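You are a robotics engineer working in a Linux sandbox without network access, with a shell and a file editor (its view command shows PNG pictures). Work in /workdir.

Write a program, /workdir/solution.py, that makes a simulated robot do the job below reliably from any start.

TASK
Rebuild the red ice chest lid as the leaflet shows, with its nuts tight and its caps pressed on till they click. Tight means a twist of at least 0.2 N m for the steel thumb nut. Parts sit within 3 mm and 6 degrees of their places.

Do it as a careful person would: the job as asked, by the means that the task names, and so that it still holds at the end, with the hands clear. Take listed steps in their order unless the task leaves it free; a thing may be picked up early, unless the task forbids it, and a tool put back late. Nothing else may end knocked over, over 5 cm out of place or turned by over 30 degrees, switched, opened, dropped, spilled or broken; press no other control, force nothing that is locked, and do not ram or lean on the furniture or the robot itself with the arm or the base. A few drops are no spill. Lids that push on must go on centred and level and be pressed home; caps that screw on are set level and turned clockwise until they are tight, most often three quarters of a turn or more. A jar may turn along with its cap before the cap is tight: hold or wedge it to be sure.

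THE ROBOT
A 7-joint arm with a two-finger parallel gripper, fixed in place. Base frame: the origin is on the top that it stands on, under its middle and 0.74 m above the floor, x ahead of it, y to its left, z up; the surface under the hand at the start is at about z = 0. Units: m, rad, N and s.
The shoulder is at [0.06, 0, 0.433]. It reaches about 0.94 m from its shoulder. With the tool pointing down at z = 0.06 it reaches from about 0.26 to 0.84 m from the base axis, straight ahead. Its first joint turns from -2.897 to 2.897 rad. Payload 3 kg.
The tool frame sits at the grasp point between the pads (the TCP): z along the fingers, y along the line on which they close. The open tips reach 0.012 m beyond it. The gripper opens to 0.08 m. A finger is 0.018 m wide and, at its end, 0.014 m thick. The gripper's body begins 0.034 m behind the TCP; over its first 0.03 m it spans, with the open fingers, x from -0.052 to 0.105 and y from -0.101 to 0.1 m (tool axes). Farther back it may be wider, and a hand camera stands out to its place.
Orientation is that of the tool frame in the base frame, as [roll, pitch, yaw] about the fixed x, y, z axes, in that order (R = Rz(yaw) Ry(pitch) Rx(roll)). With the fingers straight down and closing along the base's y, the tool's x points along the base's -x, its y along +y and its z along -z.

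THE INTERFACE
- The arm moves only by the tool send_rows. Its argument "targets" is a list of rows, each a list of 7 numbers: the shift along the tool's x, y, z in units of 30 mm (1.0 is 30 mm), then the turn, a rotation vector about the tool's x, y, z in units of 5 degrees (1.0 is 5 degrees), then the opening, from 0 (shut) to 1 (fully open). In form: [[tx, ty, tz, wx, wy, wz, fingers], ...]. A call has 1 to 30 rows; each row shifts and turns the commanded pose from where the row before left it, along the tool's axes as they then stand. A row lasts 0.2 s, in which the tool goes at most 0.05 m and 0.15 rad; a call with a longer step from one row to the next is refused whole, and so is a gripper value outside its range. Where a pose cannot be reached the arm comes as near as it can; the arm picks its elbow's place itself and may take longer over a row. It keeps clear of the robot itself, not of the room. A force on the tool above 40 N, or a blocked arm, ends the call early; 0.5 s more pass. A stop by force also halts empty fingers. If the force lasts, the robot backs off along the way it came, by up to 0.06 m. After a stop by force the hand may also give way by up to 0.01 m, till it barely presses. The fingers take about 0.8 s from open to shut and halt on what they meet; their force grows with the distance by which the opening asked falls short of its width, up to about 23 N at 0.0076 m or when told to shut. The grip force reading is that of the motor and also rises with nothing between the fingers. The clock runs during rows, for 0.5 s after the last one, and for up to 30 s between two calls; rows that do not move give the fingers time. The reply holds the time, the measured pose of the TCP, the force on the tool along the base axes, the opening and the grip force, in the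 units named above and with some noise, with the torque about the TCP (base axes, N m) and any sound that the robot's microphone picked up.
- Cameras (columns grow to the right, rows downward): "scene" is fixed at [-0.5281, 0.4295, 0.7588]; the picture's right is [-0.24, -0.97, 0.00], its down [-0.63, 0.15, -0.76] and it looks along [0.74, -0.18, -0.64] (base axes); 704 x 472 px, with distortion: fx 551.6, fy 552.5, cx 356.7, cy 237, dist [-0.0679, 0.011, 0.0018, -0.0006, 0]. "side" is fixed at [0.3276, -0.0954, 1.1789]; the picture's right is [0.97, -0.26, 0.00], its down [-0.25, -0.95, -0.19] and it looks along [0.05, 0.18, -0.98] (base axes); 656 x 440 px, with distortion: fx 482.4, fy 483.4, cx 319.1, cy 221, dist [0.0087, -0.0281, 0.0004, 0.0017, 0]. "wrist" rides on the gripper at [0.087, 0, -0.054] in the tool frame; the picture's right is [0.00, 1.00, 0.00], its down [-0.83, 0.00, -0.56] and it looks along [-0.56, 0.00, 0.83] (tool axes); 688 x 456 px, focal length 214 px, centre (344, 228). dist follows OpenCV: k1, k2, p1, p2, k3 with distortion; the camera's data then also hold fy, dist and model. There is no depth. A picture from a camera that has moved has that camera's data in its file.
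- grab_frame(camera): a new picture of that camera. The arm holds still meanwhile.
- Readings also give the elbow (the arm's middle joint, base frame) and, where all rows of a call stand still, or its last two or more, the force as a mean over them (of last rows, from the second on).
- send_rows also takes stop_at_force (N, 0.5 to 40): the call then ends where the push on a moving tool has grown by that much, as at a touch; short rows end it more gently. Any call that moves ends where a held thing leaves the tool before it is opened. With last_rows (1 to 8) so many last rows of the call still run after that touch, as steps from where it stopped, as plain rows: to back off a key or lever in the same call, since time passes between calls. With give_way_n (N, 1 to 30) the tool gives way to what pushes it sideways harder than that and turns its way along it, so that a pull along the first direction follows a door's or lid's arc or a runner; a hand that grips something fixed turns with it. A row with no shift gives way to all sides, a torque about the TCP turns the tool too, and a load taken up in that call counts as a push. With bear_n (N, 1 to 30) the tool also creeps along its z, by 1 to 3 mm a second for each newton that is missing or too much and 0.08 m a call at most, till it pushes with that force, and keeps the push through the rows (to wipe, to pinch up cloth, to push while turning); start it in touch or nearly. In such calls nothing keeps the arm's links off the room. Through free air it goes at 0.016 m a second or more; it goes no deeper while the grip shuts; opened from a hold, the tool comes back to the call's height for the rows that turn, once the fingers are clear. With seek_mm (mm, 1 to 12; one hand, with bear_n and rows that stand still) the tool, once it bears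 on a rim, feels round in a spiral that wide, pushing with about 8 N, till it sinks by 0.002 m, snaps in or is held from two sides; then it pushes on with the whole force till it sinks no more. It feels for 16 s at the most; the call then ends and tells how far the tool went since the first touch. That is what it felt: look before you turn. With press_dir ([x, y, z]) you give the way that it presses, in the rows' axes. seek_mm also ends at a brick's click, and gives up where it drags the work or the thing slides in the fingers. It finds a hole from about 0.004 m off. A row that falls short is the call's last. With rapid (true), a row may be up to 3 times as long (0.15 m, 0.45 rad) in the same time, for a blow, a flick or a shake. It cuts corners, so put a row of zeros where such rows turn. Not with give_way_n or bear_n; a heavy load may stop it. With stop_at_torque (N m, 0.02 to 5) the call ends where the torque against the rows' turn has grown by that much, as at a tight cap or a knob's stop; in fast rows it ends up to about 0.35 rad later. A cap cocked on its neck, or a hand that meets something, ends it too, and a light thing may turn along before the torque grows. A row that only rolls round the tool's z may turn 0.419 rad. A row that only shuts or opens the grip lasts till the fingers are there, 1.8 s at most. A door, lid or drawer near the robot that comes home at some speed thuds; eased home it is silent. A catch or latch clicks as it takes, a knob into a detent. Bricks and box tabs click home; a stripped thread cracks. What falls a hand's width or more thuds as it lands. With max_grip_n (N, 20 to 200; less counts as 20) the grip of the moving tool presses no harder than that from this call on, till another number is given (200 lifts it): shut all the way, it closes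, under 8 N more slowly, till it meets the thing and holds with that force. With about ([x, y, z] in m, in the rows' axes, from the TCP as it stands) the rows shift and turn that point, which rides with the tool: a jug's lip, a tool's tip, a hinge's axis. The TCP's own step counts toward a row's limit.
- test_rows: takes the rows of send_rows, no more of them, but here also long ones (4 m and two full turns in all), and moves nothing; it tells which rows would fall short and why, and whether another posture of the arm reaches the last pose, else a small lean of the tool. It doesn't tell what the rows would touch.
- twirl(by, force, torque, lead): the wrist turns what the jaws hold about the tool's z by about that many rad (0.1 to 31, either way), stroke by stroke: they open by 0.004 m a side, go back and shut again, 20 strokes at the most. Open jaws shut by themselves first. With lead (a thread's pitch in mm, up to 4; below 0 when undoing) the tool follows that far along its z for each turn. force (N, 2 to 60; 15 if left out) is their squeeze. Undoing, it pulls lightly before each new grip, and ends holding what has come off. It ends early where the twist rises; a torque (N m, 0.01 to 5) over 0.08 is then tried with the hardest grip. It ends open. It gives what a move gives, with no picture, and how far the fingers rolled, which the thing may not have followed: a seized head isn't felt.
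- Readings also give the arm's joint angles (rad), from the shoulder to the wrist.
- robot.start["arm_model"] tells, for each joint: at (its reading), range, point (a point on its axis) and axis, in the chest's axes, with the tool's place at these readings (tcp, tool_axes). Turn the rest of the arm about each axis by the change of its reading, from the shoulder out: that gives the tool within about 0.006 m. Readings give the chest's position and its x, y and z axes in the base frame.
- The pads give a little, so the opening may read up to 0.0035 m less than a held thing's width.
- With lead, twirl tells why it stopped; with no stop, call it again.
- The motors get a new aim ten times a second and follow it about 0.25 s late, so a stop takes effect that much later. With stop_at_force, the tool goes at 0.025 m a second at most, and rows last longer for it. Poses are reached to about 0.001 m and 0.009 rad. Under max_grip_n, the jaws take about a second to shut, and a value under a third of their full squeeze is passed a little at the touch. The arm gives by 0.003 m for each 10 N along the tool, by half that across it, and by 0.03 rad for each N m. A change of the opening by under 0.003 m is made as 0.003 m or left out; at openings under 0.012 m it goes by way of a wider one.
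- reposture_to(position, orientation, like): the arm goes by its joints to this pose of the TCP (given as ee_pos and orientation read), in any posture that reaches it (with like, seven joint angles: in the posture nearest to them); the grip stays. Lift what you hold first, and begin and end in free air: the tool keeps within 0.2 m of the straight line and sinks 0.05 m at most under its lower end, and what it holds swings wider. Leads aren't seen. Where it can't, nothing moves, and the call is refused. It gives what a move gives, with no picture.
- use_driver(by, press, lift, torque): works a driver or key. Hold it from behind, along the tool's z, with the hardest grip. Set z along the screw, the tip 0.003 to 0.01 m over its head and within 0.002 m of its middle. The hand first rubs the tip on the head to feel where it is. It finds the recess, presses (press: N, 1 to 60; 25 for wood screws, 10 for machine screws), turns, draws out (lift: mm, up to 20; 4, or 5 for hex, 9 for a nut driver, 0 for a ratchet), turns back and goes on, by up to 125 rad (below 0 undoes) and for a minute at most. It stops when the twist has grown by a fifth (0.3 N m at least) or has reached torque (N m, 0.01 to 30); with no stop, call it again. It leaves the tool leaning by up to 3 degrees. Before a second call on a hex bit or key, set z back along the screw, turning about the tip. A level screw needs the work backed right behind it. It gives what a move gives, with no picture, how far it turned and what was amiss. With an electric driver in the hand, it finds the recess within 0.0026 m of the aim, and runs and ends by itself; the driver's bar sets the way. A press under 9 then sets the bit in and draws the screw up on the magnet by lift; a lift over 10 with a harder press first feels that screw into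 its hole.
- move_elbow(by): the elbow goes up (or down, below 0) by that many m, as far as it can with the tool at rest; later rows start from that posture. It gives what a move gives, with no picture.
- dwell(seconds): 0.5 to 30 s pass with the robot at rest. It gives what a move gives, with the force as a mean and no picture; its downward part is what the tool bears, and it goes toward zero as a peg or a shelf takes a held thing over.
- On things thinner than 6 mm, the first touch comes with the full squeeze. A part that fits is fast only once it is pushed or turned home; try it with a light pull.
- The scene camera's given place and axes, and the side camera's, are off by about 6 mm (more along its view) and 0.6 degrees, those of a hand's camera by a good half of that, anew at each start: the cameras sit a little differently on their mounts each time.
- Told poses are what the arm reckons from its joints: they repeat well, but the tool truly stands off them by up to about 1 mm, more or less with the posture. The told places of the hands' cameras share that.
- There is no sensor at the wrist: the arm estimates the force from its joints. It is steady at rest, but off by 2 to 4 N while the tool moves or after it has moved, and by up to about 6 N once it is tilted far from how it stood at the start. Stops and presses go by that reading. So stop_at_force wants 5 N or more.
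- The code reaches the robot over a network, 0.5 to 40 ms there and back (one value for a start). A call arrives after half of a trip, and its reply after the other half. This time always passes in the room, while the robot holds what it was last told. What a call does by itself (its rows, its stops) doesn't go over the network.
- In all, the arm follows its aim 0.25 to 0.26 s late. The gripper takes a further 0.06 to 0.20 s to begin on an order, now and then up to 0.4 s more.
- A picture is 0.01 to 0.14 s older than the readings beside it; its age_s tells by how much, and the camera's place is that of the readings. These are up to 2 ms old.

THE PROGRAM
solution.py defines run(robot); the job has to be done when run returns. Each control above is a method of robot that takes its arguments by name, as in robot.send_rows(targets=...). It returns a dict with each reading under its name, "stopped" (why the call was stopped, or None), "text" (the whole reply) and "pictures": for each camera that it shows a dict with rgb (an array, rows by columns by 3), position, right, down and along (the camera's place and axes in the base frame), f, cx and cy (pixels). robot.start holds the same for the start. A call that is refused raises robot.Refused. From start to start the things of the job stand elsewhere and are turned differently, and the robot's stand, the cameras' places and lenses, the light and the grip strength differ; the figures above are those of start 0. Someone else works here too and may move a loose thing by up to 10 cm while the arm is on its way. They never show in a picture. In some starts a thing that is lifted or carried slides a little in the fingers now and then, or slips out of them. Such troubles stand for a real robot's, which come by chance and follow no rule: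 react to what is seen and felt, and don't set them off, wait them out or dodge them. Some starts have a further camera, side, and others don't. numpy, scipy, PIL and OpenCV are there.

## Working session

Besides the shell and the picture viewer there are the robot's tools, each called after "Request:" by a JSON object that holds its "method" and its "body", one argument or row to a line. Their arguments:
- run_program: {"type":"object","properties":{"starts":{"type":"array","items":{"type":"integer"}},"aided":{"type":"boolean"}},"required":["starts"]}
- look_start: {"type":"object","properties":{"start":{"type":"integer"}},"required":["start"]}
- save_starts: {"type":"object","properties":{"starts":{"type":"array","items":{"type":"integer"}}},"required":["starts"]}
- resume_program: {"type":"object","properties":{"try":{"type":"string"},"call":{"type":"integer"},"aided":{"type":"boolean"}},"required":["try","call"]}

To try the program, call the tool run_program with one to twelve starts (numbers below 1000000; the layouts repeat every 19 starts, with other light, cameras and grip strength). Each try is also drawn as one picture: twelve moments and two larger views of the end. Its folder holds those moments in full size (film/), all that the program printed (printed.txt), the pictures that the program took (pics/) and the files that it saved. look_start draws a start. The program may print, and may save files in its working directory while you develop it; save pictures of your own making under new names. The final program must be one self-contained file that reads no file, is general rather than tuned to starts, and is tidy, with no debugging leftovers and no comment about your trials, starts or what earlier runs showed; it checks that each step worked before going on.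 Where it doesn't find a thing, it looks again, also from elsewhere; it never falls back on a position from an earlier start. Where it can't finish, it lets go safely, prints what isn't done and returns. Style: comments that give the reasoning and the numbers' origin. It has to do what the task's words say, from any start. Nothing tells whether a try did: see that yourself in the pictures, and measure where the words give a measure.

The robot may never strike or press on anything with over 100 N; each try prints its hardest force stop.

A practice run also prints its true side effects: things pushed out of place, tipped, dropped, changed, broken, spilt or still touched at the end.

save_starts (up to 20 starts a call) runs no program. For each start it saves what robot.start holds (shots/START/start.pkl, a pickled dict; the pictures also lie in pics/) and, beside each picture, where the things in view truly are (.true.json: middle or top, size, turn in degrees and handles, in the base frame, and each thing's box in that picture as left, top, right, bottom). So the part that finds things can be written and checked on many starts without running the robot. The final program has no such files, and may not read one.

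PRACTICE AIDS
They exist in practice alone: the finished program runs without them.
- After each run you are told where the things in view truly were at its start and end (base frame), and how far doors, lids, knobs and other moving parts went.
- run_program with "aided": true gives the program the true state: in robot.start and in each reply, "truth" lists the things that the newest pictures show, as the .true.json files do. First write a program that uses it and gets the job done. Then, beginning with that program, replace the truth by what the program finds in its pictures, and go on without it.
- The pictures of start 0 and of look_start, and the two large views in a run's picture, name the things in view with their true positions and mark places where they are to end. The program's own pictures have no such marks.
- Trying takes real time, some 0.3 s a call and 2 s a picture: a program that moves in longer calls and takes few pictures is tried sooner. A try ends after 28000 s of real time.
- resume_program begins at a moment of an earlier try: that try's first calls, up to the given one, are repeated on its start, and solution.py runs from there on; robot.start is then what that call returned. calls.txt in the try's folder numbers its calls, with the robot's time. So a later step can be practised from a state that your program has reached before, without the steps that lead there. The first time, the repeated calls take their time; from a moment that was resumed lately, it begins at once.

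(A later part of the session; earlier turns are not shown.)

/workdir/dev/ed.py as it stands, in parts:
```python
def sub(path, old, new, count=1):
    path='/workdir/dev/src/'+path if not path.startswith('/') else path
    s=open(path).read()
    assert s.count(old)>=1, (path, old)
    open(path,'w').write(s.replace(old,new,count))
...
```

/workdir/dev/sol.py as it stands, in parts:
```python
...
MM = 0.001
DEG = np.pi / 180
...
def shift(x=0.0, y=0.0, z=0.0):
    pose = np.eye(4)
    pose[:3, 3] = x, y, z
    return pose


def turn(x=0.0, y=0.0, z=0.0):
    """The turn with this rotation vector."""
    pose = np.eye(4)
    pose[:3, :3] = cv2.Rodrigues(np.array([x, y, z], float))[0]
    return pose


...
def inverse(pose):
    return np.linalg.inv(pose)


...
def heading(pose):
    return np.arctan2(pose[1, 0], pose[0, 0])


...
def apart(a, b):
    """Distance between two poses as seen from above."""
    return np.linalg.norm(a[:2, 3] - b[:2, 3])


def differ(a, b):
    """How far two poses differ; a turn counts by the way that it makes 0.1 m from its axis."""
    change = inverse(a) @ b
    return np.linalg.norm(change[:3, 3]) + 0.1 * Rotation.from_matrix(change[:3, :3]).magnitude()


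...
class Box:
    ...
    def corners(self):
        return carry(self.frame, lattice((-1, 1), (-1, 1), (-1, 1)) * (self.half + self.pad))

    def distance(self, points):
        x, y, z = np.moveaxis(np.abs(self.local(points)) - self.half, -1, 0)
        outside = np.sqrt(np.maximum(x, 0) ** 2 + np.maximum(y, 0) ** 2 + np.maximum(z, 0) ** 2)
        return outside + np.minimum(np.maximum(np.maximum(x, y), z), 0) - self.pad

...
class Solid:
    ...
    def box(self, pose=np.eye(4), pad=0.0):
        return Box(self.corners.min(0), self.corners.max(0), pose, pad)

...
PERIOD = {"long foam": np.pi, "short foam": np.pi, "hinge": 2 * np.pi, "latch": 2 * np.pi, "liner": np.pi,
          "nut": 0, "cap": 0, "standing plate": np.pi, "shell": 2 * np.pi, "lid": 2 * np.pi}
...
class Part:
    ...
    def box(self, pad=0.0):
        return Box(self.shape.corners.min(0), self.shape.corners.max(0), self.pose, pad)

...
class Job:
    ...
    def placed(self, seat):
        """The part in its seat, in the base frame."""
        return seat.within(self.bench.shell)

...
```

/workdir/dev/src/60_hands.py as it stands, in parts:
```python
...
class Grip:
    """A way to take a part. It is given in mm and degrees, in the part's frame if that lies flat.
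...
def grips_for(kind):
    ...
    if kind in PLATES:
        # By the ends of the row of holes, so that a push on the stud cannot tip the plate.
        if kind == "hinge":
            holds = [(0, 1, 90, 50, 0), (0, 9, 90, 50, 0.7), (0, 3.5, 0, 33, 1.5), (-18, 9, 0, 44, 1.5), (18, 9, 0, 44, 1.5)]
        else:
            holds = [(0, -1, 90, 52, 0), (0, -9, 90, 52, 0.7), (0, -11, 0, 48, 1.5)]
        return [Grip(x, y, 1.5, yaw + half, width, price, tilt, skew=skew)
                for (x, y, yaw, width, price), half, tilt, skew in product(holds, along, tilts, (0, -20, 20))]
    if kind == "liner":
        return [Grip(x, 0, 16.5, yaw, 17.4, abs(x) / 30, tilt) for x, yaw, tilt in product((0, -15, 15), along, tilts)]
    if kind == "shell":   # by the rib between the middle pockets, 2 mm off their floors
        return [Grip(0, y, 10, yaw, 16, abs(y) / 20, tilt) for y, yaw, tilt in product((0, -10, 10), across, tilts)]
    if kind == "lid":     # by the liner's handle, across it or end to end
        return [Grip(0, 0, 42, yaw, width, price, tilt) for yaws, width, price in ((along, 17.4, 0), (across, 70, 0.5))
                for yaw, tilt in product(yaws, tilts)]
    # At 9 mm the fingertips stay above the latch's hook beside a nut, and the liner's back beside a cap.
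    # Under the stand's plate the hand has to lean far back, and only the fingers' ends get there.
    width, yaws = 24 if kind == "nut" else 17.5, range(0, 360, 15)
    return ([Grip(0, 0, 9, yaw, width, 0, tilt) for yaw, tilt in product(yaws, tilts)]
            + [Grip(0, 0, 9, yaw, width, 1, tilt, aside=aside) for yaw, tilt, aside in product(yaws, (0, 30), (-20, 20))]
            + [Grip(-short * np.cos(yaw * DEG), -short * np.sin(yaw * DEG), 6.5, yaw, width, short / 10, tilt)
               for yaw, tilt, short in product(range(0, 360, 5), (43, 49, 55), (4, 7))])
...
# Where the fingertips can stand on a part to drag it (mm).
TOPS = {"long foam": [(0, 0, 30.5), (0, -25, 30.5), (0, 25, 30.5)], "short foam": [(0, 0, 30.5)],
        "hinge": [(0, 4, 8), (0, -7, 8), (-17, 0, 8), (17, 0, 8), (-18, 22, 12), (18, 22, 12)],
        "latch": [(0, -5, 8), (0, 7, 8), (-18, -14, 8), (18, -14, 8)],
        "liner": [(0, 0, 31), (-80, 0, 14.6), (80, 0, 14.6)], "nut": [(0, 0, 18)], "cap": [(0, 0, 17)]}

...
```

```bash
cd /workdir/dev; sed -n 150,250p src/30_shapes.py; cat src/70_job.py
```

```text
               for x, length in POCKETS]
SHELL_SIZE = np.array([148 * MM, 98 * MM, DECK])

KNUCKLE = shift(0, 25 * MM, 6 * MM) @ turn(y=np.pi / 2)
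MOUNTING_HOLES = holes(8, (3.85, 0, 0), (2.9, -18, 0), (2.9, 18, 0))
SHAPES = {
    "long foam": Shape([Cushion(41.4 * MM, 90.4 * MM, 30.5 * MM)]),
    "short foam": Shape([Cushion(41.4 * MM, 64.4 * MM, 30.5 * MM)]),
    "hinge": Shape([block(-25, 25, -13, 20, 0, 8), drum(6, -25, -11.5, KNUCKLE), drum(6, 11.5, 25, KNUCKLE)],
                   MOUNTING_HOLES),
    "latch": Shape([block(-26, 26, -24, 13, 0, 8), block(-12.5, 12.5, -29, -24, 0, 10),
                    block(-12.5, 12.5, -35, -24, 10, 15)], MOUNTING_HOLES),
    "nut": Shape([drum(12.1, 8, 18), drum(8, 0, 8)], holes(18, (3.2, 0, 0))),
    "liner": Shape([block(-141, 141, -47, 47, 0, 4, 6), block(-115.5, 115.5, -52.7, 52.7, 0, 14.6, 6),
                    block(-35, 35, -8.7, 8.7, 14.6, 31, 4)], holes(4, *[(3.8, *post / MM) for post in POSTS])),
    "cap": Shape([drum(8.75, 0, 17)]),
    "standing plate": Shape([block(-24, 24, -4.5, 4.5, 0, 42)]),   # a hinge or latch on any of its edges
    # For carrying: the bare shell, built round its two middle pockets, and the finished lid.
    "shell": Shape([block(-148, 148, 33, 98, 0, 26), block(-148, 148, -98, -33, 0, 26), block(-8, 8, -33, 33, 0, 26),
                    block(-148, -51, -33, 33, 0, 26), block(51, 148, -33, 33, 0, 26)]
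                   + [block(x - 3, x + 3, y - 3, y + 3, 26, 43) for x, y in np.vstack([STUDS, POSTS]) / MM]),
    "lid": Shape([block(-148, 148, -98, 98, 0, 26), block(-141, 141, -53, 53, 26, 41), block(-35, 35, -8.7, 8.7, 41, 57),
                  block(-110, 110, 64, 108, 26, 38), block(-26, 26, -112, -64, 26, 41)]
                 + [block(x - 12, x + 12, y - 12, y + 12, 34, 52) for x, y in STUDS / MM]
                 + [block(x - 9, x + 9, y - 9, y + 9, 30, 47) for x, y in POSTS / MM]),
}
WHOLE, PLATES = ("shell", "lid"), ("hinge", "latch")
NEEDED = {"long foam": 2, "short foam": 2, "hinge": 2, "latch": 1, "nut": 3, "liner": 1, "cap": 4}
# Kinds that may be taken for each other from afar, the large ones first.
RIVALS = (("liner",), ("long foam", "short foam"), PLATES, ("nut", "cap"))
# The turn after which a part looks the same.
PERIOD = {"long foam": np.pi, "short foam": np.pi, "hinge": 2 * np.pi, "latch": 2 * np.pi, "liner": np.pi,
          "nut": 0, "cap": 0, "standing plate": np.pi, "shell": 2 * np.pi, "lid": 2 * np.pi}
# The heights at which a part shows its footprint. Steel sides mirror the wood: only tops count.
LEVELS = {"long foam": (0.003, 0.029), "short foam": (0.003, 0.029), "hinge": (0.002, 0.008), "latch": (0.008,),
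          "liner": (0.001, 0.014), "nut": (0.018,), "cap": (0.004, 0.017)}


def rivals_of(kind):
    return next(rivals for rivals in RIVALS if kind in rivals)


@dataclass(eq=False)
class Part:
    kind: str
    pose: np.ndarray
    merit: float = 0.0   # how well it matched its pattern from afar; 1 once it was checked from close by
    rival: "Part" = None   # what else it might then have been, with the lead in merit that this had

    @property
    def shape(self):
        return SHAPES[self.kind]

    @property
    def middle(self):
        return carry(self.pose, [self.shape.middle])[0]

    @property
    def awry(self):
        """Whether it lies otherwise than flat on the table."""
        return self.kind not in WHOLE and (self.pose[2, 2] < 0.999 or self.pose[2, 3] > 1 * MM)

    @property
    def spheres(self):
        return np.c_[carry(self.pose, self.shape.spheres[:, :3]), self.shape.spheres[:, 3]]

    def box(self, pad=0.0):
        return Box(self.shape.corners.min(0), self.shape.corners.max(0), self.pose, pad)

    def boxes(self, pad=0.0):
        return [solid.box(self.pose, pad) for solid in self.shape.solids]

    def among(self, others, reach):
        """How many of the others have their middles within `reach` of this one's."""
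        return sum(np.linalg.norm(self.middle - other.middle) < reach for other in others)

    def doubt(self):
        """Have a flat part checked once more."""
        if not self.awry:
            self.merit = min(self.merit, 0.9)

    def within(self, frame):
        """The same part, given that its pose is one in this frame."""
        return Part(self.kind, frame @ self.pose, self.merit)


# The leaflet's order, with each part's seat in the shell's frame. The nuts sit on the 8 mm plates
# of hinges and latch, the caps on the liner's 4 mm flanges.
STEPS = ([Part("long foam" if length > 0.08 else "short foam", shift(x, 0, POCKET_FLOOR)) for x, length in POCKETS]
         + [Part(kind, shift(*stud, DECK)) for kind, stud in zip(("hinge", "hinge", "latch"), STUDS)]
         + [Part("nut", shift(*stud, DECK + 8 * MM)) for stud in STUDS]
         + [Part("liner", shift(z=DECK))]
         + [Part("cap", shift(*post, DECK + 4 * MM)) for post in POSTS])


# ---------------------------------------------------------------------------
# The leaflet's steps.
# ---------------------------------------------------------------------------

PITCH = 1 * MM      # of the studs' thread
THREAD = 5.7 * MM   # a nut that rests on its stud has this far to go


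@dataclass
class Fit:
    """How a kind of part goes into its seat. Heights are in mm above the seat."""
    touch: float     # it first meets its pocket, stud or posts here,
    short: float     # is let go here,
    entered: float   # or here at the highest;
    face: float      # then the fingertips press on a face this high,
    fingers: float   # this far apart,
    force: float     # with this force (N)


FOAM_FIT, PLATE_FIT = Fit(18, 3.5, 9, 30.5, 20, 6), Fit(17, 0, 4, 8, 12, 8)
FITS = {"long foam": FOAM_FIT, "short foam": FOAM_FIT, "hinge": PLATE_FIT, "latch": PLATE_FIT,
        "nut": Fit(9, THREAD / MM, 8, 18, 12, 11), "liner": Fit(17, 0, 12, 31, 0, 10), "cap": Fit(13, 3, 8, 17, 0, 25)}


class Job:
    def __init__(self, robot):
        self.bench = Bench()
        self.arm = Arm(robot, self.bench.obstacles)
        self.eyes = Eyes(self.arm, self.bench)
        self.hands = Hands(self.arm, self.bench, self.eyes)

    # -- planning --

    def placed(self, seat):
        """The part in its seat, in the base frame."""
        return seat.within(self.bench.shell)

    def plan_mount(self, seat, held_pose, grip):
        """The cheapest Way that brings a part, held like this, to where it is let go; or None."""
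        pose, prices = self.placed(seat).pose @ shift(z=FITS[seat.kind].short * MM), 0.0
        places = [pose @ turn(z=yaw) for yaw in np.arange(0, 2 * np.pi - 0.01, PERIOD[seat.kind] or 15 * DEG)]
        if seat.kind == "nut":   # only an upright hand with 40 degrees of room can turn it
            if held_pose[2, 2] > -0.99:
                return None
            boxes, opening = self.bench.obstacles(), grip.width + 8 * MM
            postures, costs = self.arm.postures([[place @ inverse(held_pose)] for place in places], opening, boxes)
            rooms = [sum(self.arm.rolling_room(q, opening, boxes)) if np.isfinite(cost) else 0
                     for q, cost in zip(postures, costs)]
            prices = np.array([8 / min(room, 29) if room >= 4 else np.inf for room in rooms])
        return self.hands.plan_place(places, Part(seat.kind, held_pose), grip, prices)

    def onward(self, seat):
        """For Hands.plan_pick: what it costs to get to a seat with a part in a grip."""
        known = {}

        def cost(grip):
            key = tuple((grip.held if PERIOD[seat.kind] else grip.held[:, 2:]).round(3).ravel())
            if key not in known:
                way = self.plan_mount(seat, grip.held, grip)
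                known[key] = way.cost if way else Hands.REGRIP
            return known[key]
        return cost

    def hardship(self, shell):
        """The cost of the worst seat, were the shell in this pose."""
        bench, worst = self.bench, 0.0
        before = bench.shell, bench.mounted, bench.loose
        try:
            for count, seat in enumerate(STEPS):
                bench.shell, bench.mounted, bench.loose = shell, STEPS[:count], []
                onward, best = self.onward(seat), Hands.REGRIP
                for grip in sorted(grips_for(seat.kind), key=lambda grip: grip.price):
                    if best > max(worst, grip.price + 0.5) and grip.price < 3:
                        best = min(best, grip.price + onward(grip))
                note("hardship", seat.kind, round(best, 1))
                worst = max(worst, best)
                if worst >= Hands.REGRIP:
                    break
        finally:
            bench.shell, bench.mounted, bench.loose = before
        return worst

    def onward_to(self, kind, places, prices=0.0):
        """For Hands.plan_pick: what it costs to set the whole shell or lid down in one of the places."""
        def cost(grip):
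            way = self.hands.plan_place(places, Part(kind, grip.held), grip, prices)
            return way.cost if way else Hands.REGRIP
        return cost

    def choose_site(self):
        """A place for the shell where the hand gets at every seat, with the fewest parts in the way."""
        bench = self.bench
        places = self.hands.free_places("shell", np.arange(0, 360, 45) * DEG, bench.obstacles(*bench.loose), 0.02)
        work = carry(places, np.c_[np.vstack([STUDS, POSTS]), np.full(7, 0.1)])
        cramped = np.min([box.distance(work) for box in bench.furniture() + STAND], (0, 2))
        stretch = np.abs(np.linalg.norm(work[..., :2] - AXIS, axis=-1) - 0.5).max(1)
        brink = carry(inverse(bench.frame), work)[..., 1].min(1) - bench.bounds[1]
        spots = np.array([part.pose[:3, 3] for part in bench.loose])
        sizes = np.array([part.shape.radius for part in bench.loose])
        blocking = np.array([Part("shell", place).box(0.015).distance(spots) < sizes for place in places])
        price = (blocking @ (1 + 20 * sizes) + 60 * np.maximum(0, 0.125 - cramped) + 60 * np.maximum(0, stretch - 0.18)
                 + 40 * np.maximum(0, 0.12 - brink) + np.linalg.norm(places[:, :2, 3] - bench.nest[:2, 3], axis=1))
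        home = self.onward_to("lid", *self.landings())
        loose, bench.loose = bench.loose, []
        try:
            for place in places[np.argsort(price)[:20]]:
                moves = ((Part("shell", bench.nest), self.onward_to("shell", [place])), (Part("lid", place), home))
                reaches = (self.hands.plan_pick(*move) for move in moves)
                note("site", (inverse(bench.frame) @ place)[:2, 3], heading(inverse(bench.frame) @ place) / DEG)
                if all(reach and reach.way.cost < Hands.REGRIP for reach in reaches) and self.hardship(place) < 4:
                    return place
        finally:
            bench.loose = loose
        raise Trouble("there is no place where the arm can work on the shell")

    def plan_push(self, side):
        """The Way by which the shut fingers push the lid into its nest from a side, or None.

        `side` is a unit vector in the nest's frame. The fingertips pass just over the 12 mm cleat,
        from 45 mm out to 2 mm beyond where the opposite cleat stops the lid.
        """
        bench, paths = self.bench, []
        inward, outward = np.arctan2(-side[1], -side[0]) / DEG, bench.nest[:3, :3] @ side
        for along, (yaw, tilt) in product((0, -20, 20), ((0, 30), (0, 15), (0, 0), (0, 43), (180, 0), (180, -15))):
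            lead = TIP * abs(np.sin(tilt * DEG)) + FINGER * np.cos(tilt * DEG)
            x, y, _ = side * (SHELL_SIZE + lead - 3 * MM) / MM + np.cross(side, (0, 0, along))
            end = bench.nest @ Grip(x, y, 15, inward + yaw, 0, 0, tilt).pose
            paths.append([shift(*outward * 0.045 + (0, 0, Hands.LIFT)) @ end, shift(*outward * 0.045) @ end, end])
        boxes = bench.furniture() + [box for seat in STEPS for box in seat.within(bench.nest @ shift(z=0.016)).boxes()]
        postures, costs = self.arm.postures(paths, 0, boxes)
        costs += 100 * np.maximum(0, 12 * MM - self.arm.hand_gap(np.array(paths)[:, -1], 0, [], table=False))
        best = np.argmin(costs + np.arange(len(costs)) / 20)
        return Way(costs[best], np.array(paths[best]), postures[best]) if np.isfinite(costs[best]) else None

    def landings(self):
        """Places, with prices, in which the lid rests on two cleats and can be pushed off them."""
        xs, ys = ([sign for sign in (-1, 1) if self.plan_push(sign * axis)] for axis in np.eye(3)[:2])
        offsets = np.array([(x * off, y * off, 9) for x, y, off in product(xs, ys, (8, 16, 26))]).reshape(-1, 3) * MM
        return [self.bench.nest @ shift(*offset) for offset in offsets], 10 * np.abs(offsets[:, 0])

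    # -- fetching --

    def plan_fetch(self, kind, onward):
        """For Hands.take: the cheapest Reach for a part of a kind; or None, after a step toward one."""
        bench, eyes = self.bench, self.eyes
        if kind in WHOLE:
            return self.hands.plan_any([Part(kind, bench.shell, 1.0)], onward)
        if not bench.listed(kind):
            eyes.sort_out(kind)
        if not bench.listed(kind):
            self.arm.set_fingers(WIDE)
            eyes.survey([])
            eyes.take_stock([kind])
        if not bench.listed(kind):
            for part in bench.loose:
                part.doubt()
            raise Trouble(f"no {kind} was found")
        return self.hands.plan_any(bench.listed(kind)[:bench.wanted(kind)], onward)

    def fetch(self, seat):
        """Get a part into the hand, in a grip that serves for its seat; gives the Way there."""
        hands = self.hands
        hands.clear(lambda part: part.awry)
        for _ in range(4):
            onward = self.onward(seat)
            hands.take(lambda: self.plan_fetch(seat.kind, onward))
            if not hands.grip.rough and (way := self.plan_mount(seat, self.bench.held.pose, hands.grip)):
                return way
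            hands.put_aside(onward)
            for part in [part for part in self.bench.loose if part.awry and self.placed(seat).box(0.1).distance(part.middle) < 0]:
                self.bench.discard(part)   # it may bar the seat only because it was seen amiss
            self.eyes.round_up()
        raise Trouble(f"the {seat.kind}'s seat is out of reach")

    # -- mounting --

    def line_up(self, seat, way):
        """Bring the held part over its seat, and give the correction that a last picture asks for."""
        bench, hands = self.bench, self.hands
        for again in (False, True):
            hands.bring(way)
            shell = bench.shell_in(self.eyes.snap(), self.placed(seat).pose[:3, 3])
            if shell is not None:
                return way, shell @ inverse(bench.shell)
            if again or seat.kind == "liner":   # it hides most of the shell, which was measured just before
                return way, np.eye(4)
            hands.carefully(hands.back_out())
            self.eyes.follow_shell()
            if not (way := self.plan_mount(seat, bench.held.pose, hands.grip)):
< truncated lines 285-299 >
...OUCH)
        if height() > 1.5:
            arm.move(shift(z=2 * MM) @ arm.aim)
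            arm.move(end, step=0.003, stop_at_force=10)
        for radius in (3, 6):
            if height() > 2:
                arm.call("send_rows", targets=[[0] * 6 + [arm.fingers / WIDE]] * 5, bear_n=10, seek_mm=radius,
                         press_dir=(-arm.pose[2, :3]).tolist())
                arm.aim = arm.pose
        # A round part that has gone 7 mm aside has slid down beside its stud or post.
        if not -6 < height() < fit.entered - fit.short or (not PERIOD[kind] and apart(arm.pose, goal) > 7 * MM):
            raise Trouble(f"the {kind} did not go into its seat")

    def press(self, part, snaps=-1):
        """Press on a part with the fingertips; gives how far it stands above its seat, in mm.

        It is pressed harder once more if it stands high, or if no more than `snaps` have been heard.
        """
        arm, fit = self.arm, FITS[part.kind]
        top = carry(part.pose, [(0, 0, fit.face * MM)])[0]
        lowest = carry(arm.aim, [(-FINGER * np.clip(arm.aim[2, 0] / 0.1, -1, 1), 0, TIP)])[0]
        room = max(part.shape.height, fit.touch * MM) + (fit.entered + 3 - fit.face) * MM
        clear = shift(z=top[2] + room - lowest[2]) @ arm.aim
        # As near the middle of the face as the robot's stand allows.
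        starts = np.array([shift(*(top - lowest)[:2] * share) @ clear for share in (1, 0.75, 0.5, 0.25, 0)])
        gaps = arm.hand_gap(shift(z=-room - 2 * MM) @ starts[:-1], fit.fingers * MM, [], table=False)
        start = starts[np.argmax(np.append(gaps > 3 * MM, True))]
        if fit is PLATE_FIT and apart(start, starts[0]) > 2.5 * MM:
            return 0.0   # a fingertip would land on the stud; the plate's nut will bring it down
        goal = shift(z=-room) @ start
        arm.move(clear)
        arm.set_fingers(fit.fingers * MM)
        arm.move(start)
        for force in (fit.force, 1.4 * fit.force):
            # The arm gives by 0.3 mm for each newton, so the rows have to aim that much deeper.
            arm.move(shift(z=-(0.4 * force - 0.4) * MM) @ goal, step=0.002, stop_at_force=force)
            height = (arm.pose[2, 3] - goal[2, 3]) / MM
            note("pressed", (arm.pose[:3, 3] - goal[:3, 3]) / MM)
            if height < 1.8 and arm.snaps > snaps:
                break
        arm.move(start, clear)
        arm.set_fingers(self.hands.grip.width + 8 * MM)
        return height

    def turning_room(self, opening):
        """How far the hand can roll back and forth round a nut, 290 degrees in all at most."""
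        arm, step, ends = self.arm, 10 * DEG, []
        for way, count in zip((-1, 1), arm.rolling_room(arm.joints, opening, self.bench.obstacles())):
            low, high = 0, count + 1   # the robot knows best where its own body stops it
            while high - low > 1:
                middle = count if high > count else (low + high) // 2
                low, high = (middle, high) if arm.can_roll(way * middle * step) else (low, middle)
            ends.append(way * low * step)
        excess = max(0, ends[1] - ends[0] - 290 * DEG)
        return ends[0] + excess / 2, ends[1] - excess / 2

    def shell_turned(self, stud):
        """Whether a new picture shows the shell turned clockwise about a stud."""
        bench, view, pivot = self.bench, self.eyes.snap(), shift(*stud)
        for angle in np.arange(0, -22, -7) * DEG:
            fit = EdgeFit([view], bench.shell_edges, pivot @ turn(z=angle) @ inverse(pivot) @ bench.shell,
                          (2 * MM, 2 * MM, 0.5 * MM, 0, 0, 4 * DEG), bright=True, pivot=pivot)
            if fit.support > 0.7 and fit.count > 15:
                note("turned", round(fit.support, 2), fit.count, heading(inverse(bench.shell) @ fit.pose) / DEG)
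                if heading(inverse(bench.shell) @ fit.pose) > -2.5 * DEG:
                    return False
                bench.shell = shift(z=-fit.pose[2, 3]) @ fit.pose
                return True
        note("turned?", round(fit.support, 2), fit.count)
        return False

    def screw_down(self, goal, way_left):
        """Turn a nut, which has `way_left` to its seat, stroke by stroke until it is tight.

        It seats after 5.7 to 7 turns, as the thread takes up to a turn to catch. From then on the
        fingers slip on it, at 0.3 to 0.5 N m, or a shell that stands free turns along, at about as
        much. Such a shell is therefore watched after every 10 degrees of the last turns.
        """
        arm, hands, bench = self.arm, self.hands, self.bench
        opening, start = hands.grip.width + 8 * MM, arm.aim
        back, forth = self.turning_room(opening)
        note("room", back / DEG, forth / DEG)
        if forth - back < 25 * DEG:
            arm.vain.append(goal)
            raise Trouble("the hand has no room to turn the nut")
        hands.hold(None)
        free, nearly = apart(bench.shell, bench.nest) > 0.02, THREAD / PITCH - 0.3
        angle, turns, twists, tight = 0.0, (THREAD - way_left) / PITCH, 0, False

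        def roll_to(target, sink=0.0, **options):
            nonlocal angle
            stopped = arm.roll(target - angle, sink, **options)
            if stopped:   # rows turn one way only, so the angle lies between the two ends
                low = min(angle, target) - 0.3
                target = low + (heading(inverse(start) @ arm.aim) - low) % (2 * np.pi)
            angle = target
            return stopped

        for _ in range(150):
            arm.set_fingers(opening)
            roll_to(back, arm.aim[2, 3] - goal[2, 3] + min(turns * PITCH, THREAD - 1 * MM))
            hands.shut("nut")
            if not hands.feels("nut", hands.grip):
                bench.strays.append(Part("nut", shift(*arm.pose[:3, 3])))
                raise Trouble("the nut came off its stud")
            stopped = None
            while angle < forth - 1 * DEG and not (stopped or tight):
                before, step = angle, max(10 * DEG, (nearly - turns) * 2 * np.pi) if free else np.inf
                stopped = roll_to(min(forth, angle + step), stop_at_torque=0.3)
                turns += (angle - before) / (2 * np.pi)
                tight = free and (stopped or turns > nearly) and self.shell_turned(goal[:3, 3])
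            # The joints' friction can pass for a twist in one stroke, and a weak grip may never show one.
            twists = twists + 1 if stopped else 0
            note("turns", round(turns, 2), twists)
            if tight or (turns > nearly + 1.6 and twists > 1) or turns > nearly + 3:
                break
        else:
            raise Trouble("the nut would not turn")
        arm.set_fingers(opening)
        roll_to(0.0)

    def is_seated(self, seat, views):
        """Whether the pictures show the part in its seat, to the task's 3 mm and 6 degrees."""
        bench, part = self.bench, self.placed(seat)
        deck = Box(SHELL_SIZE * (-1, -1, 0), SHELL_SIZE - (0, 0, 1 * MM), bench.shell)
        fit = fit_part(views, part, 4 * MM, [deck])
        change = inverse(part.pose) @ fit.pose
        note("verify", seat.kind, round(fit.support, 2), fit.count, change[:2, 3] / MM, heading(change) / DEG)
        return fit.support > 0.45 and fit.count > 15 and apart(fit.pose, part.pose) < 3 * MM and abs(heading(change)) < 6 * DEG

    def confirm(self, seat):
        """Count a part as mounted if pictures show it so. Nuts and caps have been felt and heard."""
        bench, eyes = self.bench, self.eyes
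        bench.mounted.append(seat)
        self.arm.set_fingers(WIDE)
        views = self.persist(eyes.follow_shell, 2)
        spot = self.placed(seat).middle
        if PERIOD[seat.kind] and not (self.is_seated(seat, views)
                                      or self.is_seated(seat, eyes.look_round(spot, spot[None], (0.12, 0.12)))):
            bench.mounted.remove(seat)
            bench.strays.append(self.placed(seat))
            raise Trouble(f"the {seat.kind} does not show in its seat")
        eyes.portraits = views

    def install(self, seat, way):
        arm, hands, snaps = self.arm, self.hands, self.arm.snaps
        way, change = self.line_up(seat, way)
        goal, part = change @ way.poses[-1], self.placed(seat).within(change)
        self.insert(seat.kind, goal)
        part.pose[:2, 3] += (arm.pose[:2, 3] - goal[:2, 3]) * (apart(arm.pose, goal) > 1.5 * MM)
        if seat.kind == "nut":
            start = arm.aim
            self.screw_down(goal, THREAD)
            if 1.8 < (height := self.press(part)) < 8:
                arm.move(start)
                self.screw_down(goal, min(height * MM, THREAD))
                height = self.press(part)
        else:
            hands.let_go()
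            height = self.press(part, snaps if seat.kind == "cap" else -1)
        hands.back_out()
        if not (arm.snaps > snaps or abs(height) < 1.8 if seat.kind == "cap" else abs(height) < 3):
            self.bench.strays.append(part)
            raise Trouble(f"the {seat.kind} stands {height:.0f} mm off its seat")

    def fell_into(self, seat):
        """Whether a part that was found after some trouble lies in the seat after all."""
        pose = self.placed(seat).pose
        for part in self.bench.loose if PERIOD[seat.kind] else ():
            if part.kind == seat.kind and min(differ(part.pose @ turn(z=k * PERIOD[seat.kind]), pose) for k in (0, 1)) < 7 * MM:
                self.bench.loose.remove(part)
                return True
        return False

    # -- moving the whole --

    def move_whole(self, kind, places, prices=0.0):
        """Carry the shell or the lid to the handiest of the places; gives that place."""
        hands = self.hands
        hands.take(lambda: self.plan_fetch(kind, self.onward_to(kind, places, prices)))
        way = hands.plan_place(places, self.bench.held, hands.grip, prices)
        if way is None:
            raise Trouble(f"the {kind}'s place is out of reach")
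        hands.set_down(way, Part(kind, places[way.choice]))
        return places[way.choice]

    def push_home(self, landing):
        """Push the lid off the two cleats that it has landed on, and see that it lies in its nest."""
        arm, hands, bench = self.arm, self.hands, self.bench
        offset = (inverse(bench.nest) @ landing)[:3, 3]
        arm.set_fingers(0)
        for axis in (1, 0):
            way = self.plan_push(np.sign(offset) * np.eye(3)[axis])
            if way is None:
                raise Trouble("the lid cannot be pushed into its nest")
            arm.travel(way.poses[0], way.posture)
            hands.way_out = list(way.poses[-2::-1])
            if arm.move(way.poses[1], stop_at_force=10):
                raise Trouble("the fingers did not get down beside the lid")
            arm.move(way.poses[2], step=0.004, stop_at_force=18)
            hands.back_out()
        arm.set_fingers(WIDE)
        views = self.eyes.look_round((*bench.nest[:2, 3], DECK), carry(bench.nest, RIM[::4, 0]), (0.17, 0.17))
        fit = EdgeFit(views, bench.shell_edges, bench.nest, (2.5 * MM, 2.5 * MM, 0, 0, 0, 1 * DEG), bright=True)
        note("home", round(fit.support, 2), fit.count, fit.change * fit.spread / MM)
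        if fit.support < 0.48 or differ(fit.pose, bench.nest) > 4 * MM:   # a lid left on a cleat gets 0.36 at most
            raise Trouble("the lid does not lie in its nest")
        bench.shell = bench.nest

    # -- the job as a whole --

    def recover(self, trouble):
        """Get the hand free and empty, and look for whatever has gone astray."""
        arm, hands, bench, eyes = self.arm, self.hands, self.bench, self.eyes
        if held := bench.held:
            hands.shut(held.kind)
            if not hands.feels(held.kind, hands.grip):
                hands.hold(None)
                fallen = held.within(arm.pose)
                if held.kind in WHOLE:
                    bench.shell = level(*fallen.pose[:2, 3], heading(fallen.pose))
                else:
                    bench.strays.append(fallen)
        hands.back_out()
        if bench.held:
            hands.carefully()
            seat = next((seat for seat in STEPS if seat.kind == held.kind and seat not in bench.mounted), None)
            hands.put_aside(self.onward(seat) if seat else lambda grip: 0.0)
        arm.set_fingers(WIDE)
        eyes.round_up()
        if isinstance(trouble, Missing):
            eyes.search(trouble.place)
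        if held:
            eyes.follow_shell()

    def persist(self, step, tries=10):
        """Do a step, and after any trouble tidy up and try again."""
        trouble = None
        for _ in range(tries):
            try:
                if trouble:
                    self.recover(trouble)
                return step()
            except SETBACKS as caught:
                trouble = caught
                say(f"{trouble}; trying again")
        raise trouble

    def mount(self, seat):
        def step():
            if seat not in self.bench.mounted:
                if not self.fell_into(seat):
                    self.install(seat, self.fetch(seat))
                self.confirm(seat)
        self.persist(step)

    def vacate(self, area):
        """Move all parts off an area."""
        def inside(part):
            return part.awry or area.distance(part.spheres[:, :3]).min() < 4 * MM
        self.hands.clear(inside)

    def endangered(self):
        """The small parts that the hand could hardly get at once the lid has grown."""
        bench = self.bench
        near = [part for part in bench.loose if not PERIOD[part.kind] and apart(part.pose, bench.shell) < 0.25]
        bench.mounted = STEPS
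        reaches = [self.hands.plan_pick(part, ignoring=bench.loose) for part in near]
        bench.mounted = []
        return [part for part, reach in zip(near, reaches) if reach is None or reach.way.cost > 3]

    def rebuild(self):
        """Follow the leaflet. Where the robot's stand overhangs the nest, the work is done beside it."""
        bench, hands, eyes = self.bench, self.hands, self.eyes
        eyes.survey(eyes.find_shell())
        eyes.portraits = self.persist(eyes.follow_shell)
        self.persist(eyes.take_stock)
        bench.reserved.append(Part("lid", bench.nest).box(0.04))
        cramped = self.hardship(bench.nest) >= Hands.REGRIP
        if cramped:
            site = self.choose_site()
            area = Part("lid", site).box(0.015)
            bench.reserved.append(area)
            self.persist(lambda: self.vacate(area))
            self.persist(lambda: self.move_whole("shell", [site]))
            eyes.portraits = self.persist(eyes.follow_shell)
        self.persist(lambda: hands.clear(self.endangered().__contains__))
        for seat in STEPS:
            self.mount(seat)
        if cramped:
            landing = self.persist(lambda: self.move_whole("lid", *self.landings()))
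            self.persist(lambda: self.push_home(landing), 4)
```

```bash
cd /workdir/dev; cp -r src src_v45; python3 - <<'EOF'
from ed import *
sub('60_hands.py','''    if kind == "liner":
        return [Grip(x, 0, 16.5, yaw''','''    if kind == "liner":   # by its handle, with the fingertips just clear of its back
        return [Grip(x, 0, 18.5, yaw''')
sub('60_hands.py','Grip(0, 0, 42, yaw, width, price, tilt)','Grip(0, 0, 44.5, yaw, width, price, tilt)')
sub('60_hands.py','(-80, 0, 14.6), (80, 0, 14.6)','(-80, 0, 16.5), (80, 0, 16.5)')
sub('60_hands.py','''TOPS = {"long foam": [(0, 0, 30.5), (0, -25, 30.5), (0, 25, 30.5)], "short foam": [(0, 0, 30.5)],
''','''TOPS = {"long foam": [(x, y, 30.5) for x, y in ((0, 0), (0, -25), (0, 25), (-10, 0), (10, 0))],
        "short foam": [(x, y, 30.5) for x, y in ((0, 0), (0, -20), (0, 20), (-10, 0), (10, 0))],
''')
EOF
cat final.py; python3 final.py; cat src/80_run.py; awk 'length>125{print FILENAME": "FNR": "length}' ../solution.py; wc ../solution.py
```

```text
"""Writes /workdir/solution.py from the sources, without the logging calls; lists unused names."""
import glob,re,ast,sys
s=''.join(open(f).read() for f in sorted(glob.glob('/workdir/dev/src/*.py')))
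s=s.replace('def note(*words):  #DEV\n    pass  #DEV\n\n\n','').replace('def say(*words):\n    print(*words)\n\n\n','')
s=s.replace('except Blocked as trouble:\n            note(trouble)\n','except Blocked:\n')
s=''.join(l for l in s.splitlines(True) if not re.match(r'\s*note\(.*\)\s*$',l))
s=re.sub(r'\bsay\(','print(',s).rstrip('\n')+'\n'
assert 'note(' not in s and 'DEV' not in s
tree=ast.parse(s)
open(sys.argv[1] if len(sys.argv)>1 else '/workdir/solution.py','w').write(s)
words=re.findall(r'\w+',s)
for n in ast.walk(tree):
    names=[]
    if isinstance(n,(ast.FunctionDef,ast.ClassDef)): names=[n.name]
    elif isinstance(n,ast.Name) and isinstance(n.ctx,ast.Store): names=[n.id]
    elif isinstance(n,ast.Attribute) and isinstance(n.ctx,ast.Store): names=[n.attr]
    elif isinstance(n,ast.alias): names=[n.asname or n.name]
    for x in names:
        if words.count(x)<2 and not x.startswith('__'): print('unused',x)
for f in ast.walk(tree):
    if isinstance(f,ast.FunctionDef):
        loads={n.id for n in ast.walk(f) if isinstance(n,ast.Name) and isinstance(n.ctx,ast.Load)}
        stores={n.id for n in ast.walk(f) if isinstance(n,ast.Name) and isinstance(n.ctx,ast.Store)}|{a.arg for a in f.args.args}
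        for x in stores-loads-{'_','self'}: print('unused local',f.name,x)
print(len(s.splitlines()),'lines; longest',max(map(len,s.splitlines())),'; over 125:',sum(len(l)>125 for l in s.splitlines()))
2907 lines; longest 135 ; over 125: 7
    def finish(self):
        """Leave the hand empty, open and well clear of the work."""
        arm, hands, bench = self.arm, self.hands, self.bench
        hands.back_out()
        if bench.held and hands.feels(bench.held.kind, hands.grip):
            with suppress(Trouble):
                hands.put_aside()
        if bench.held and hands.feels(bench.held.kind, hands.grip):   # with no free spot, onto whatever is below
            above = arm.aim
            arm.move(shift(z=-above[2, 3] + TIP) @ above, step=0.005, stop_at_force=Hands.TOUCH)
            hands.let_go()
            arm.move(above)
        hands.hold(None)
        arm.set_fingers(WIDE)
        if bench.shell is not None:
            poses = self.eyes.aims((*bench.shell[:2, 3], DECK), (0.32,))
            self.eyes.look(poses, np.maximum(poses[:, 2, 3] - 0.18, 0))

    def undone(self):
        left = [seat.kind for seat in STEPS if seat not in self.bench.mounted]
        if self.bench.shell is not None and apart(self.bench.shell, self.bench.nest) > 0.01:
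            left.append("the lid back in its nest")
        return left


def run(robot):
    job = Job(robot)
    try:
        job.rebuild()
    except SETBACKS as trouble:
        print(f"Stopped, because {trouble}. Not done: {', '.join(job.undone()) or 'the last check'}.")
    else:
        print("The lid is rebuilt.")
    try:
        job.finish()
    except SETBACKS as trouble:
        print(f"The hand could not withdraw: {trouble}.")
../solution.py: 1100: 127
../solution.py: 1108: 128
../solution.py: 1949: 135
../solution.py: 2380: 127
../solution.py: 2552: 130
../solution.py: 2707: 127
../solution.py: 2748: 128
  2907  19716 155459 ../solution.py
```

```bash
cd /workdir/dev; cat t_dry.py | head -60; nproc; ls /workdir/shots | head -40
```

```text
"""Planner-level dry run: a kinematic robot and perfect sight."""
from t_lay import *
from t_pick import LEAF, desc
import sol, traceback, types
T0=time.process_time()
def log(*w): print(f"[{time.process_time()-T0:4.0f}s]",*w,flush=True)
class Fake:
    class Refused(Exception): pass
    def __init__(s,n):
        s.start=pickle.load(open(f'/workdir/shots/{n}/start.pkl','rb')); s.k=Kinematics(s.start); s.q=np.array(s.start['joint angles']); s.aim=tool_pose(s.start); s.op=0.08; s.calls=0
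    def reply(s,stopped=None,text=''):
        s.calls+=1
        return {'ee_pos':s.aim[:3,3].tolist(),'orientation':Rotation.from_matrix(s.aim[:3,:3]).as_euler('xyz').tolist(),'joint angles':s.q.tolist(),'opening':s.op,'stopped':stopped,'text':text}
    def send_rows(s,targets,**k):
        for r in targets:
            g=s.aim@shift(*np.array(r[:3])*0.03)@turn(*np.array(r[3:6])*5*DEG)
            q,ok=s.k.solve(g[None],s.q[None],20,0.0)
            if not ok[0]:
                log('   row out of reach',g[:3,3]); return s.reply(None,'out of reach')
            s.q,s.aim=q[0],g
            s.op=r[6]*0.08 if r[6]>0 else s.width
        return s.reply()
    width=0.0
    def reposture_to(s,position,orientation,like):
        s.aim=tool_pose(dict(ee_pos=position,orientation=orientation)); s.q=np.array(like); return s.reply()
    def test_rows(s,targets): return {'text':'every row is in reach'}
def dry(n,seed=None):
    r=Fake(n); job=Job(r); b,e,h,a=job.bench,job.eyes,job.hands,job.arm; pose=LAY[n]
    def loc(p): return f"({', '.join(f'{v:.3f}' for v in (inverse(b.frame)@p)[:2,3])}, {heading(inverse(b.frame)@p)/DEG:.0f})"
    def find_shell():
        b.frame=b.nest=b.shell=level(pose[0],pose[1],pose[2]*DEG); b.bounds=[0.62,-0.375,0.43]
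        x,y,an=LEAF.get(n,(0,0.332,0)); b.leaflet=b.frame@level(x,y,an*DEG)@shift(y=-0.0965)
        b.loose=[Part(KIND[t['name']],true_pose(t),1) for t in things(n) if t['name'] in KIND]
        for kind,need in NEEDED.items():
            have=sum(p.kind==kind for p in b.loose)
            if have<need: log('   not in the start pictures:',kind,need-have)
        X,Y=np.meshgrid(b.LINE,b.LINE); b.wood=(X<0.62)&(X>-0.8)&(Y>-0.375)&(Y<0.43)
        for p in b.loose+[Part('shell',b.shell)]:
            P=carry(b.frame,np.stack([X,Y,0*X+0.002],-1)); b.wood&=p.box(0.005).distance(P)>0
        return []
    e.find_shell=find_shell; e.survey=lambda v:None; e.snap=lambda:types.SimpleNamespace(tool=a.aim,posture=a.joints)
    def follow():
        v=e.look_round((*b.shell[:2,3],DECK),carry(b.shell,RIM[::4,0]),(0.17,0.22))
        if len(v)<2: log('   follow_shell views',len(v))
        return v
    e.follow_shell=follow; e.search=lambda *k:None; e.hunt=lambda s:s.merit==1 and b.loose.append(s)
    b.shell_in=lambda v,n:b.shell; h.has_moved=lambda p:False; job.is_seated=lambda *k:True; job.shell_turned=lambda s:True
    h.inspect=lambda p:None; e.take_stock=lambda *k:None; e.check=lambda ps:[setattr(p,"merit",1.0) for p in ps]; h.draw_in=lambda r:None
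    pick,shut,set_down,drag,mount=h.pick,h.shut,h.set_down,h.drag,job.mount
    rng=np.random.default_rng(seed); moved={}; last=[None]
    def shove(p):
        for _ in range(50):
            ang,far=rng.uniform(0,2*np.pi),rng.uniform(0.03,0.1)
            new=shift(far*np.cos(ang),far*np.sin(ang))@p.pose@turn(z=rng.uniform(-1.2,1.2)); q=Part(p.kind,new); body=q.spheres
            L=carry(inverse(b.frame),body[:,:3])
            if L[:,0].max()<0.6 and L[:,1].min()>-0.37 and L[:,1].max()<0.41 and clearance(b.obstacles(p)+STAND,body[None,:,:3],body[:,3])[0]>0.008:
                last[0]=(p,p.pose,new); p.pose=new; moved[p]=1; log('  SHOVE',p.kind,loc(new)); return True
    recover=job.recover
    def recover2(t):
        if last[0] and last[0][0] in b.loose:
2
0
1
10
11
12
13
133
14
141
15
16
167
17
18
2
3
4
5
6
7
8
9
```

```bash
cd /workdir/dev; awk 'length>122{print FILENAME": "FNR": "length": "$0}' src/*.py
```

```text
src/40_vision.py: 207: 123:             parts.append((np.c_[shifts, np.kron(np.eye(len(self.views))[k], self.play * normals)], offsets, weight, sides))
src/45_finding.py: 26: 127:              "hinge": [(0, 0), (174, 0), (189, 0), (90, 0), (-90, 0), (0, 90), (0, -90), (30, 0), (-30, 0), (0, 30), (0, -30)]}
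src/45_finding.py: 34: 128:             tops = [box.corners()[:, 2].max() for box in boxes if (np.abs(box.local(under)[:, :2]) < box.half[:2]).all(1).any()]
src/50_bench.py: 47: 125:         return sorted([part for part in self.loose if part.kind == kind and part.merit > 0.25], key=lambda part: -part.merit)
src/50_bench.py: 342: 159:                 note("follow", round(fit.support, 2), fit.count, (inverse(bench.shell) @ fit.pose)[:2, 3] / MM, heading(inverse(bench.shell) @ fit.pose) / DEG)
src/50_bench.py: 389: 125:         points = points[np.argsort(np.linalg.norm(points[:, :2] - place[:2, 3], axis=1))[:int(np.pi * (radius / 0.02) ** 2)]]
src/50_bench.py: 412: 139:         note("inspect", [(g.kind, round(f.support, 2), f.count) for g, f in zip(guesses, fits)], (fit.pose[:3, 3] - part.pose[:3, 3]) / MM)
src/50_bench.py: 511: 123:         note("studied", kind, part.middle / MM, round(part.merit, 2), "tilt", np.arccos(part.pose[2, 2].clip(-1, 1)) / DEG)
src/60_hands.py: 63: 125:             holds = [(0, 1, 90, 50, 0), (0, 9, 90, 50, 0.7), (0, 3.5, 0, 33, 1.5), (-18, 9, 0, 44, 1.5), (18, 9, 0, 44, 1.5)]
src/60_hands.py: 101: 135:             grips += [Grip(0, 0, -deep, yaw, width, (12 - deep) / 6 + 3 * abs(up) - bool(tilt), tilt, frame=inverse(part.pose) @ frame)
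src/60_hands.py: 535: 127:         self.way_out = [shift(*(0, 0, 6 * MM) + 3 * MM * unit((touch - end)[:3, 3])) @ arm.aim, arm.aim @ shift(z=-self.HOVER)]
src/70_job.py: 170: 130:             for part in [part for part in self.bench.loose if part.awry and self.placed(seat).box(0.1).distance(part.middle) < 0]:
src/70_job.py: 332: 127:         return fit.support > 0.45 and fit.count > 15 and apart(fit.pose, part.pose) < 3 * MM and abs(heading(change)) < 6 * DEG
src/70_job.py: 373: 128:             if part.kind == seat.kind and min(differ(part.pose @ turn(z=k * PERIOD[seat.kind]), pose) for k in (0, 1)) < 7 * MM:
```

```bash
cd /workdir/dev; sed -n 22,38p src/45_finding.py; python3 - <<'EOF'
from ed import *
sub('45_finding.py','(0, 90), (0, -90), (30, 0), (-30, 0), (0, 30), (0, -30)]}','(0, 90), (0, -90),\n                       (30, 0), (-30, 0), (0, 30), (0, -30)]}')
sub('45_finding.py','''tops = [box.corners()[:, 2].max() for box in boxes if (np.abs''','''tops = [box.corners()[:, 2].max() for box in boxes
                    if (np.abs''')
sub('60_hands.py','''bool(tilt), tilt, frame=inverse(part.pose) @ frame)''','''bool(tilt), tilt,
                           frame=inverse(part.pose) @ frame)''')
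sub('60_hands.py','''[:3, 3])) @ arm.aim, arm.aim @ shift(z=-self.HOVER)]''','''[:3, 3])) @ arm.aim,
                        arm.aim @ shift(z=-self.HOVER)]''')
sub('70_job.py','''            for part in [part for part in self.bench.loose if part.awry and self.placed(seat).box(0.1).distance(part.middle) < 0]:
''','''            around = self.placed(seat).box(0.1)
            for part in [part for part in self.bench.loose if part.awry and around.distance(part.middle) < 0]:
''')
sub('70_job.py','''        return fit.support > 0.45 and fit.count > 15 and apart(fit.pose, part.pose) < 3 * MM and abs(heading(change)) < 6 * DEG
''','''        return (fit.support > 0.45 and fit.count > 15
                and apart(fit.pose, part.pose) < 3 * MM and abs(heading(change)) < 6 * DEG)
''')
sub('70_job.py','''            if part.kind == seat.kind and min(differ(part.pose @ turn(z=k * PERIOD[seat.kind]), pose) for k in (0, 1)) < 7 * MM:
''','''            turned = part.pose @ turn(z=PERIOD[seat.kind])
            if part.kind == seat.kind and min(differ(part.pose, pose), differ(turned, pose)) < 7 * MM:
''')
EOF
diff -r src src_v45; python3 final.py; cat build.sh; cd /workdir/dev; (export OMP_NUM_THREADS=1; cd /workdir; cp solution.py /tmp/final_keep.py; cat dev/build.sh >/dev/null; ls dev/sol.py; head -20 dev/t_lay.py)
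```

```text
    shape = SHAPES[kind]
    leans = {"nut": [(0, 0), (35, 0), (66, 0), (90, 0), (135, 0), (180, 0)],   # at 66 degrees it rests on both rims
             "cap": [(0, 0), (90, 0), (180, 0)], "liner": [(0, 0)],
             "long foam": [(0, 0), (25, 0), (0, 40), (0, 90), (90, 0)],
             "hinge": [(0, 0), (174, 0), (189, 0), (90, 0), (-90, 0), (0, 90), (0, -90), (30, 0), (-30, 0), (0, 30), (0, -30)]}
    for lean in leans.get(kind, leans["long foam" if "foam" in kind else "hinge"]):
        pose = turn(*np.array(lean) * DEG) @ shift(*-shape.middle)
        step = 2 * swing_of(Part(kind, pose), doubt) or 2 * np.pi
        for yaw in np.arange(0, (PERIOD[kind] if lean == (0, 0) else 0) or 2 * np.pi, step):
            part = Part(kind, level(*spot[:2], yaw) @ pose, 1.0)
            # Only what is under its inner half surely bears it.
            under = carry(part.pose, shape.middle + (shape.spheres[:, :3] - shape.middle) / 2)
            tops = [box.corners()[:, 2].max() for box in boxes if (np.abs(box.local(under)[:, :2]) < box.half[:2]).all(1).any()]
            yield part.within(shift(z=max(tops) - carry(part.pose, shape.corners)[:, 2].min()))


def ways_to_sit(seat):
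diff -r src/45_finding.py src_v45/45_finding.py
26,27c26
<              "hinge": [(0, 0), (174, 0), (189, 0), (90, 0), (-90, 0), (0, 90), (0, -90),
<                        (30, 0), (-30, 0), (0, 30), (0, -30)]}
---
>              "hinge": [(0, 0), (174, 0), (189, 0), (90, 0), (-90, 0), (0, 90), (0, -90), (30, 0), (-30, 0), (0, 30), (0, -30)]}
35,36c34
<             tops = [box.corners()[:, 2].max() for box in boxes
<                     if (np.abs(box.local(under)[:, :2]) < box.half[:2]).all(1).any()]
---
>             tops = [box.corners()[:, 2].max() for box in boxes if (np.abs(box.local(under)[:, :2]) < box.half[:2]).all(1).any()]
diff -r src/60_hands.py src_v45/60_hands.py
68,69c68,69
<     if kind == "liner":   # by its handle, with the fingertips just clear of its back
<         return [Grip(x, 0, 18.5, yaw, 17.4, abs(x) / 30, tilt) for x, yaw, tilt in product((0, -15, 15), along, tilts)]
---
>     if kind == "liner":
>         return [Grip(x, 0, 16.5, yaw, 17.4, abs(x) / 30, tilt) for x, yaw, tilt in product((0, -15, 15), along, tilts)]
73c73
<         return [Grip(0, 0, 44.5, yaw, width, price, tilt) for yaws, width, price in ((along, 17.4, 0), (across, 70, 0.5))
---
>         return [Grip(0, 0, 42, yaw, width, price, tilt) for yaws, width, price in ((along, 17.4, 0), (across, 70, 0.5))
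101,102c101
<             grips += [Grip(0, 0, -deep, yaw, width, (12 - deep) / 6 + 3 * abs(up) - bool(tilt), tilt,
<                            frame=inverse(part.pose) @ frame)
---
>             grips += [Grip(0, 0, -deep, yaw, width, (12 - deep) / 6 + 3 * abs(up) - bool(tilt), tilt, frame=inverse(part.pose) @ frame)
138,139c137
< TOPS = {"long foam": [(x, y, 30.5) for x, y in ((0, 0), (0, -25), (0, 25), (-10, 0), (10, 0))],
<         "short foam": [(x, y, 30.5) for x, y in ((0, 0), (0, -20), (0, 20), (-10, 0), (10, 0))],
---
> TOPS = {"long foam": [(0, 0, 30.5), (0, -25, 30.5), (0, 25, 30.5)], "short foam": [(0, 0, 30.5)],
142c140
<         "liner": [(0, 0, 31), (-80, 0, 16.5), (80, 0, 16.5)], "nut": [(0, 0, 18)], "cap": [(0, 0, 17)]}
---
>         "liner": [(0, 0, 31), (-80, 0, 14.6), (80, 0, 14.6)], "nut": [(0, 0, 18)], "cap": [(0, 0, 17)]}
536,537c534
<         self.way_out = [shift(*(0, 0, 6 * MM) + 3 * MM * unit((touch - end)[:3, 3])) @ arm.aim,
<                         arm.aim @ shift(z=-self.HOVER)]
---
>         self.way_out = [shift(*(0, 0, 6 * MM) + 3 * MM * unit((touch - end)[:3, 3])) @ arm.aim, arm.aim @ shift(z=-self.HOVER)]
diff -r src/70_job.py src_v45/70_job.py
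170,171c170
<             around = self.placed(seat).box(0.1)
<             for part in [part for part in self.bench.loose if part.awry and around.distance(part.middle) < 0]:
---
>             for part in [part for part in self.bench.loose if part.awry and self.placed(seat).box(0.1).distance(part.middle) < 0]:
333,334c332
<         return (fit.support > 0.45 and fit.count > 15
<                 and apart(fit.pose, part.pose) < 3 * MM and abs(heading(change)) < 6 * DEG)
---
>         return fit.support > 0.45 and fit.count > 15 and apart(fit.pose, part.pose) < 3 * MM and abs(heading(change)) < 6 * DEG
375,376c373
<             turned = part.pose @ turn(z=PERIOD[seat.kind])
<             if part.kind == seat.kind and min(differ(part.pose, pose), differ(turned, pose)) < 7 * MM:
---
>             if part.kind == seat.kind and min(differ(part.pose @ turn(z=k * PERIOD[seat.kind]), pose) for k in (0, 1)) < 7 * MM:
2914 lines; longest 125 ; over 125: 0
#!/bin/bash
# build.sh [tail.py ...] : concatenates the sources (and optional development tails) into solution.py
cd /workdir; cat dev/src/*.py > dev/sol.py; cat dev/sol.py "$@" > solution.py; python3 -c "import ast;ast.parse(open('solution.py').read())"
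dev/sol.py
from data import *
import json
LAY={0:(0.21,0.26,0),1:(0.39,-0.26,180),2:(0.438,-0.071,-45),8:(0.403,-0.035,-45),10:(0.26,-0.31,-90),18:(0.26,-0.26,-90),3:(0.01,0.26,0),5:(0.19,0.177,-45),6:(0.26,0.09,-90),7:(0.26,-0.01,-90)}
for a,bs in {0:(9,12,16),1:(4,),2:(11,13,14,15),10:(17,)}.items():
    for b in bs: LAY[b]=LAY[a]
def things(n):
    T={}
    for f in glob.glob(f'/workdir/shots/{n}/pics/*.true.json'):
        d=json.load(open(f))
        for t in (d if isinstance(d,list) else d['things']): T[(t['name'],tuple(t['centre']))]=t
    return list(T.values())
if __name__=='__main__':
    ims=[]
    for n in range(19):
        S=level(*LAY[n][:2],LAY[n][2]*DEG); im=np.full((330,440,3),255,np.uint8)
        def px(P): 
            q=carry(inverse(S),P); return np.c_[(q[:,0]+0.47)*400,(0.45-q[:,1])*400].astype(np.int32)
        def poly(box,c,t=1): cv2.polylines(im,[cv2.convexHull(px(box.corners()))],True,c,t)
        poly(PLATE,(0,0,0),2); poly(Box(SHELL_SIZE*(-1,-1,0),SHELL_SIZE,S),(0,0,200),2); poly(Box((-0.39,-0.375,0),(0.62,0.43,0),S),(150,150,150))
        for r in (0.2,0.77): cv2.circle(im,tuple(px([(0.06,0,0)])[0].tolist()),int(r*400),(0,160,0))
```

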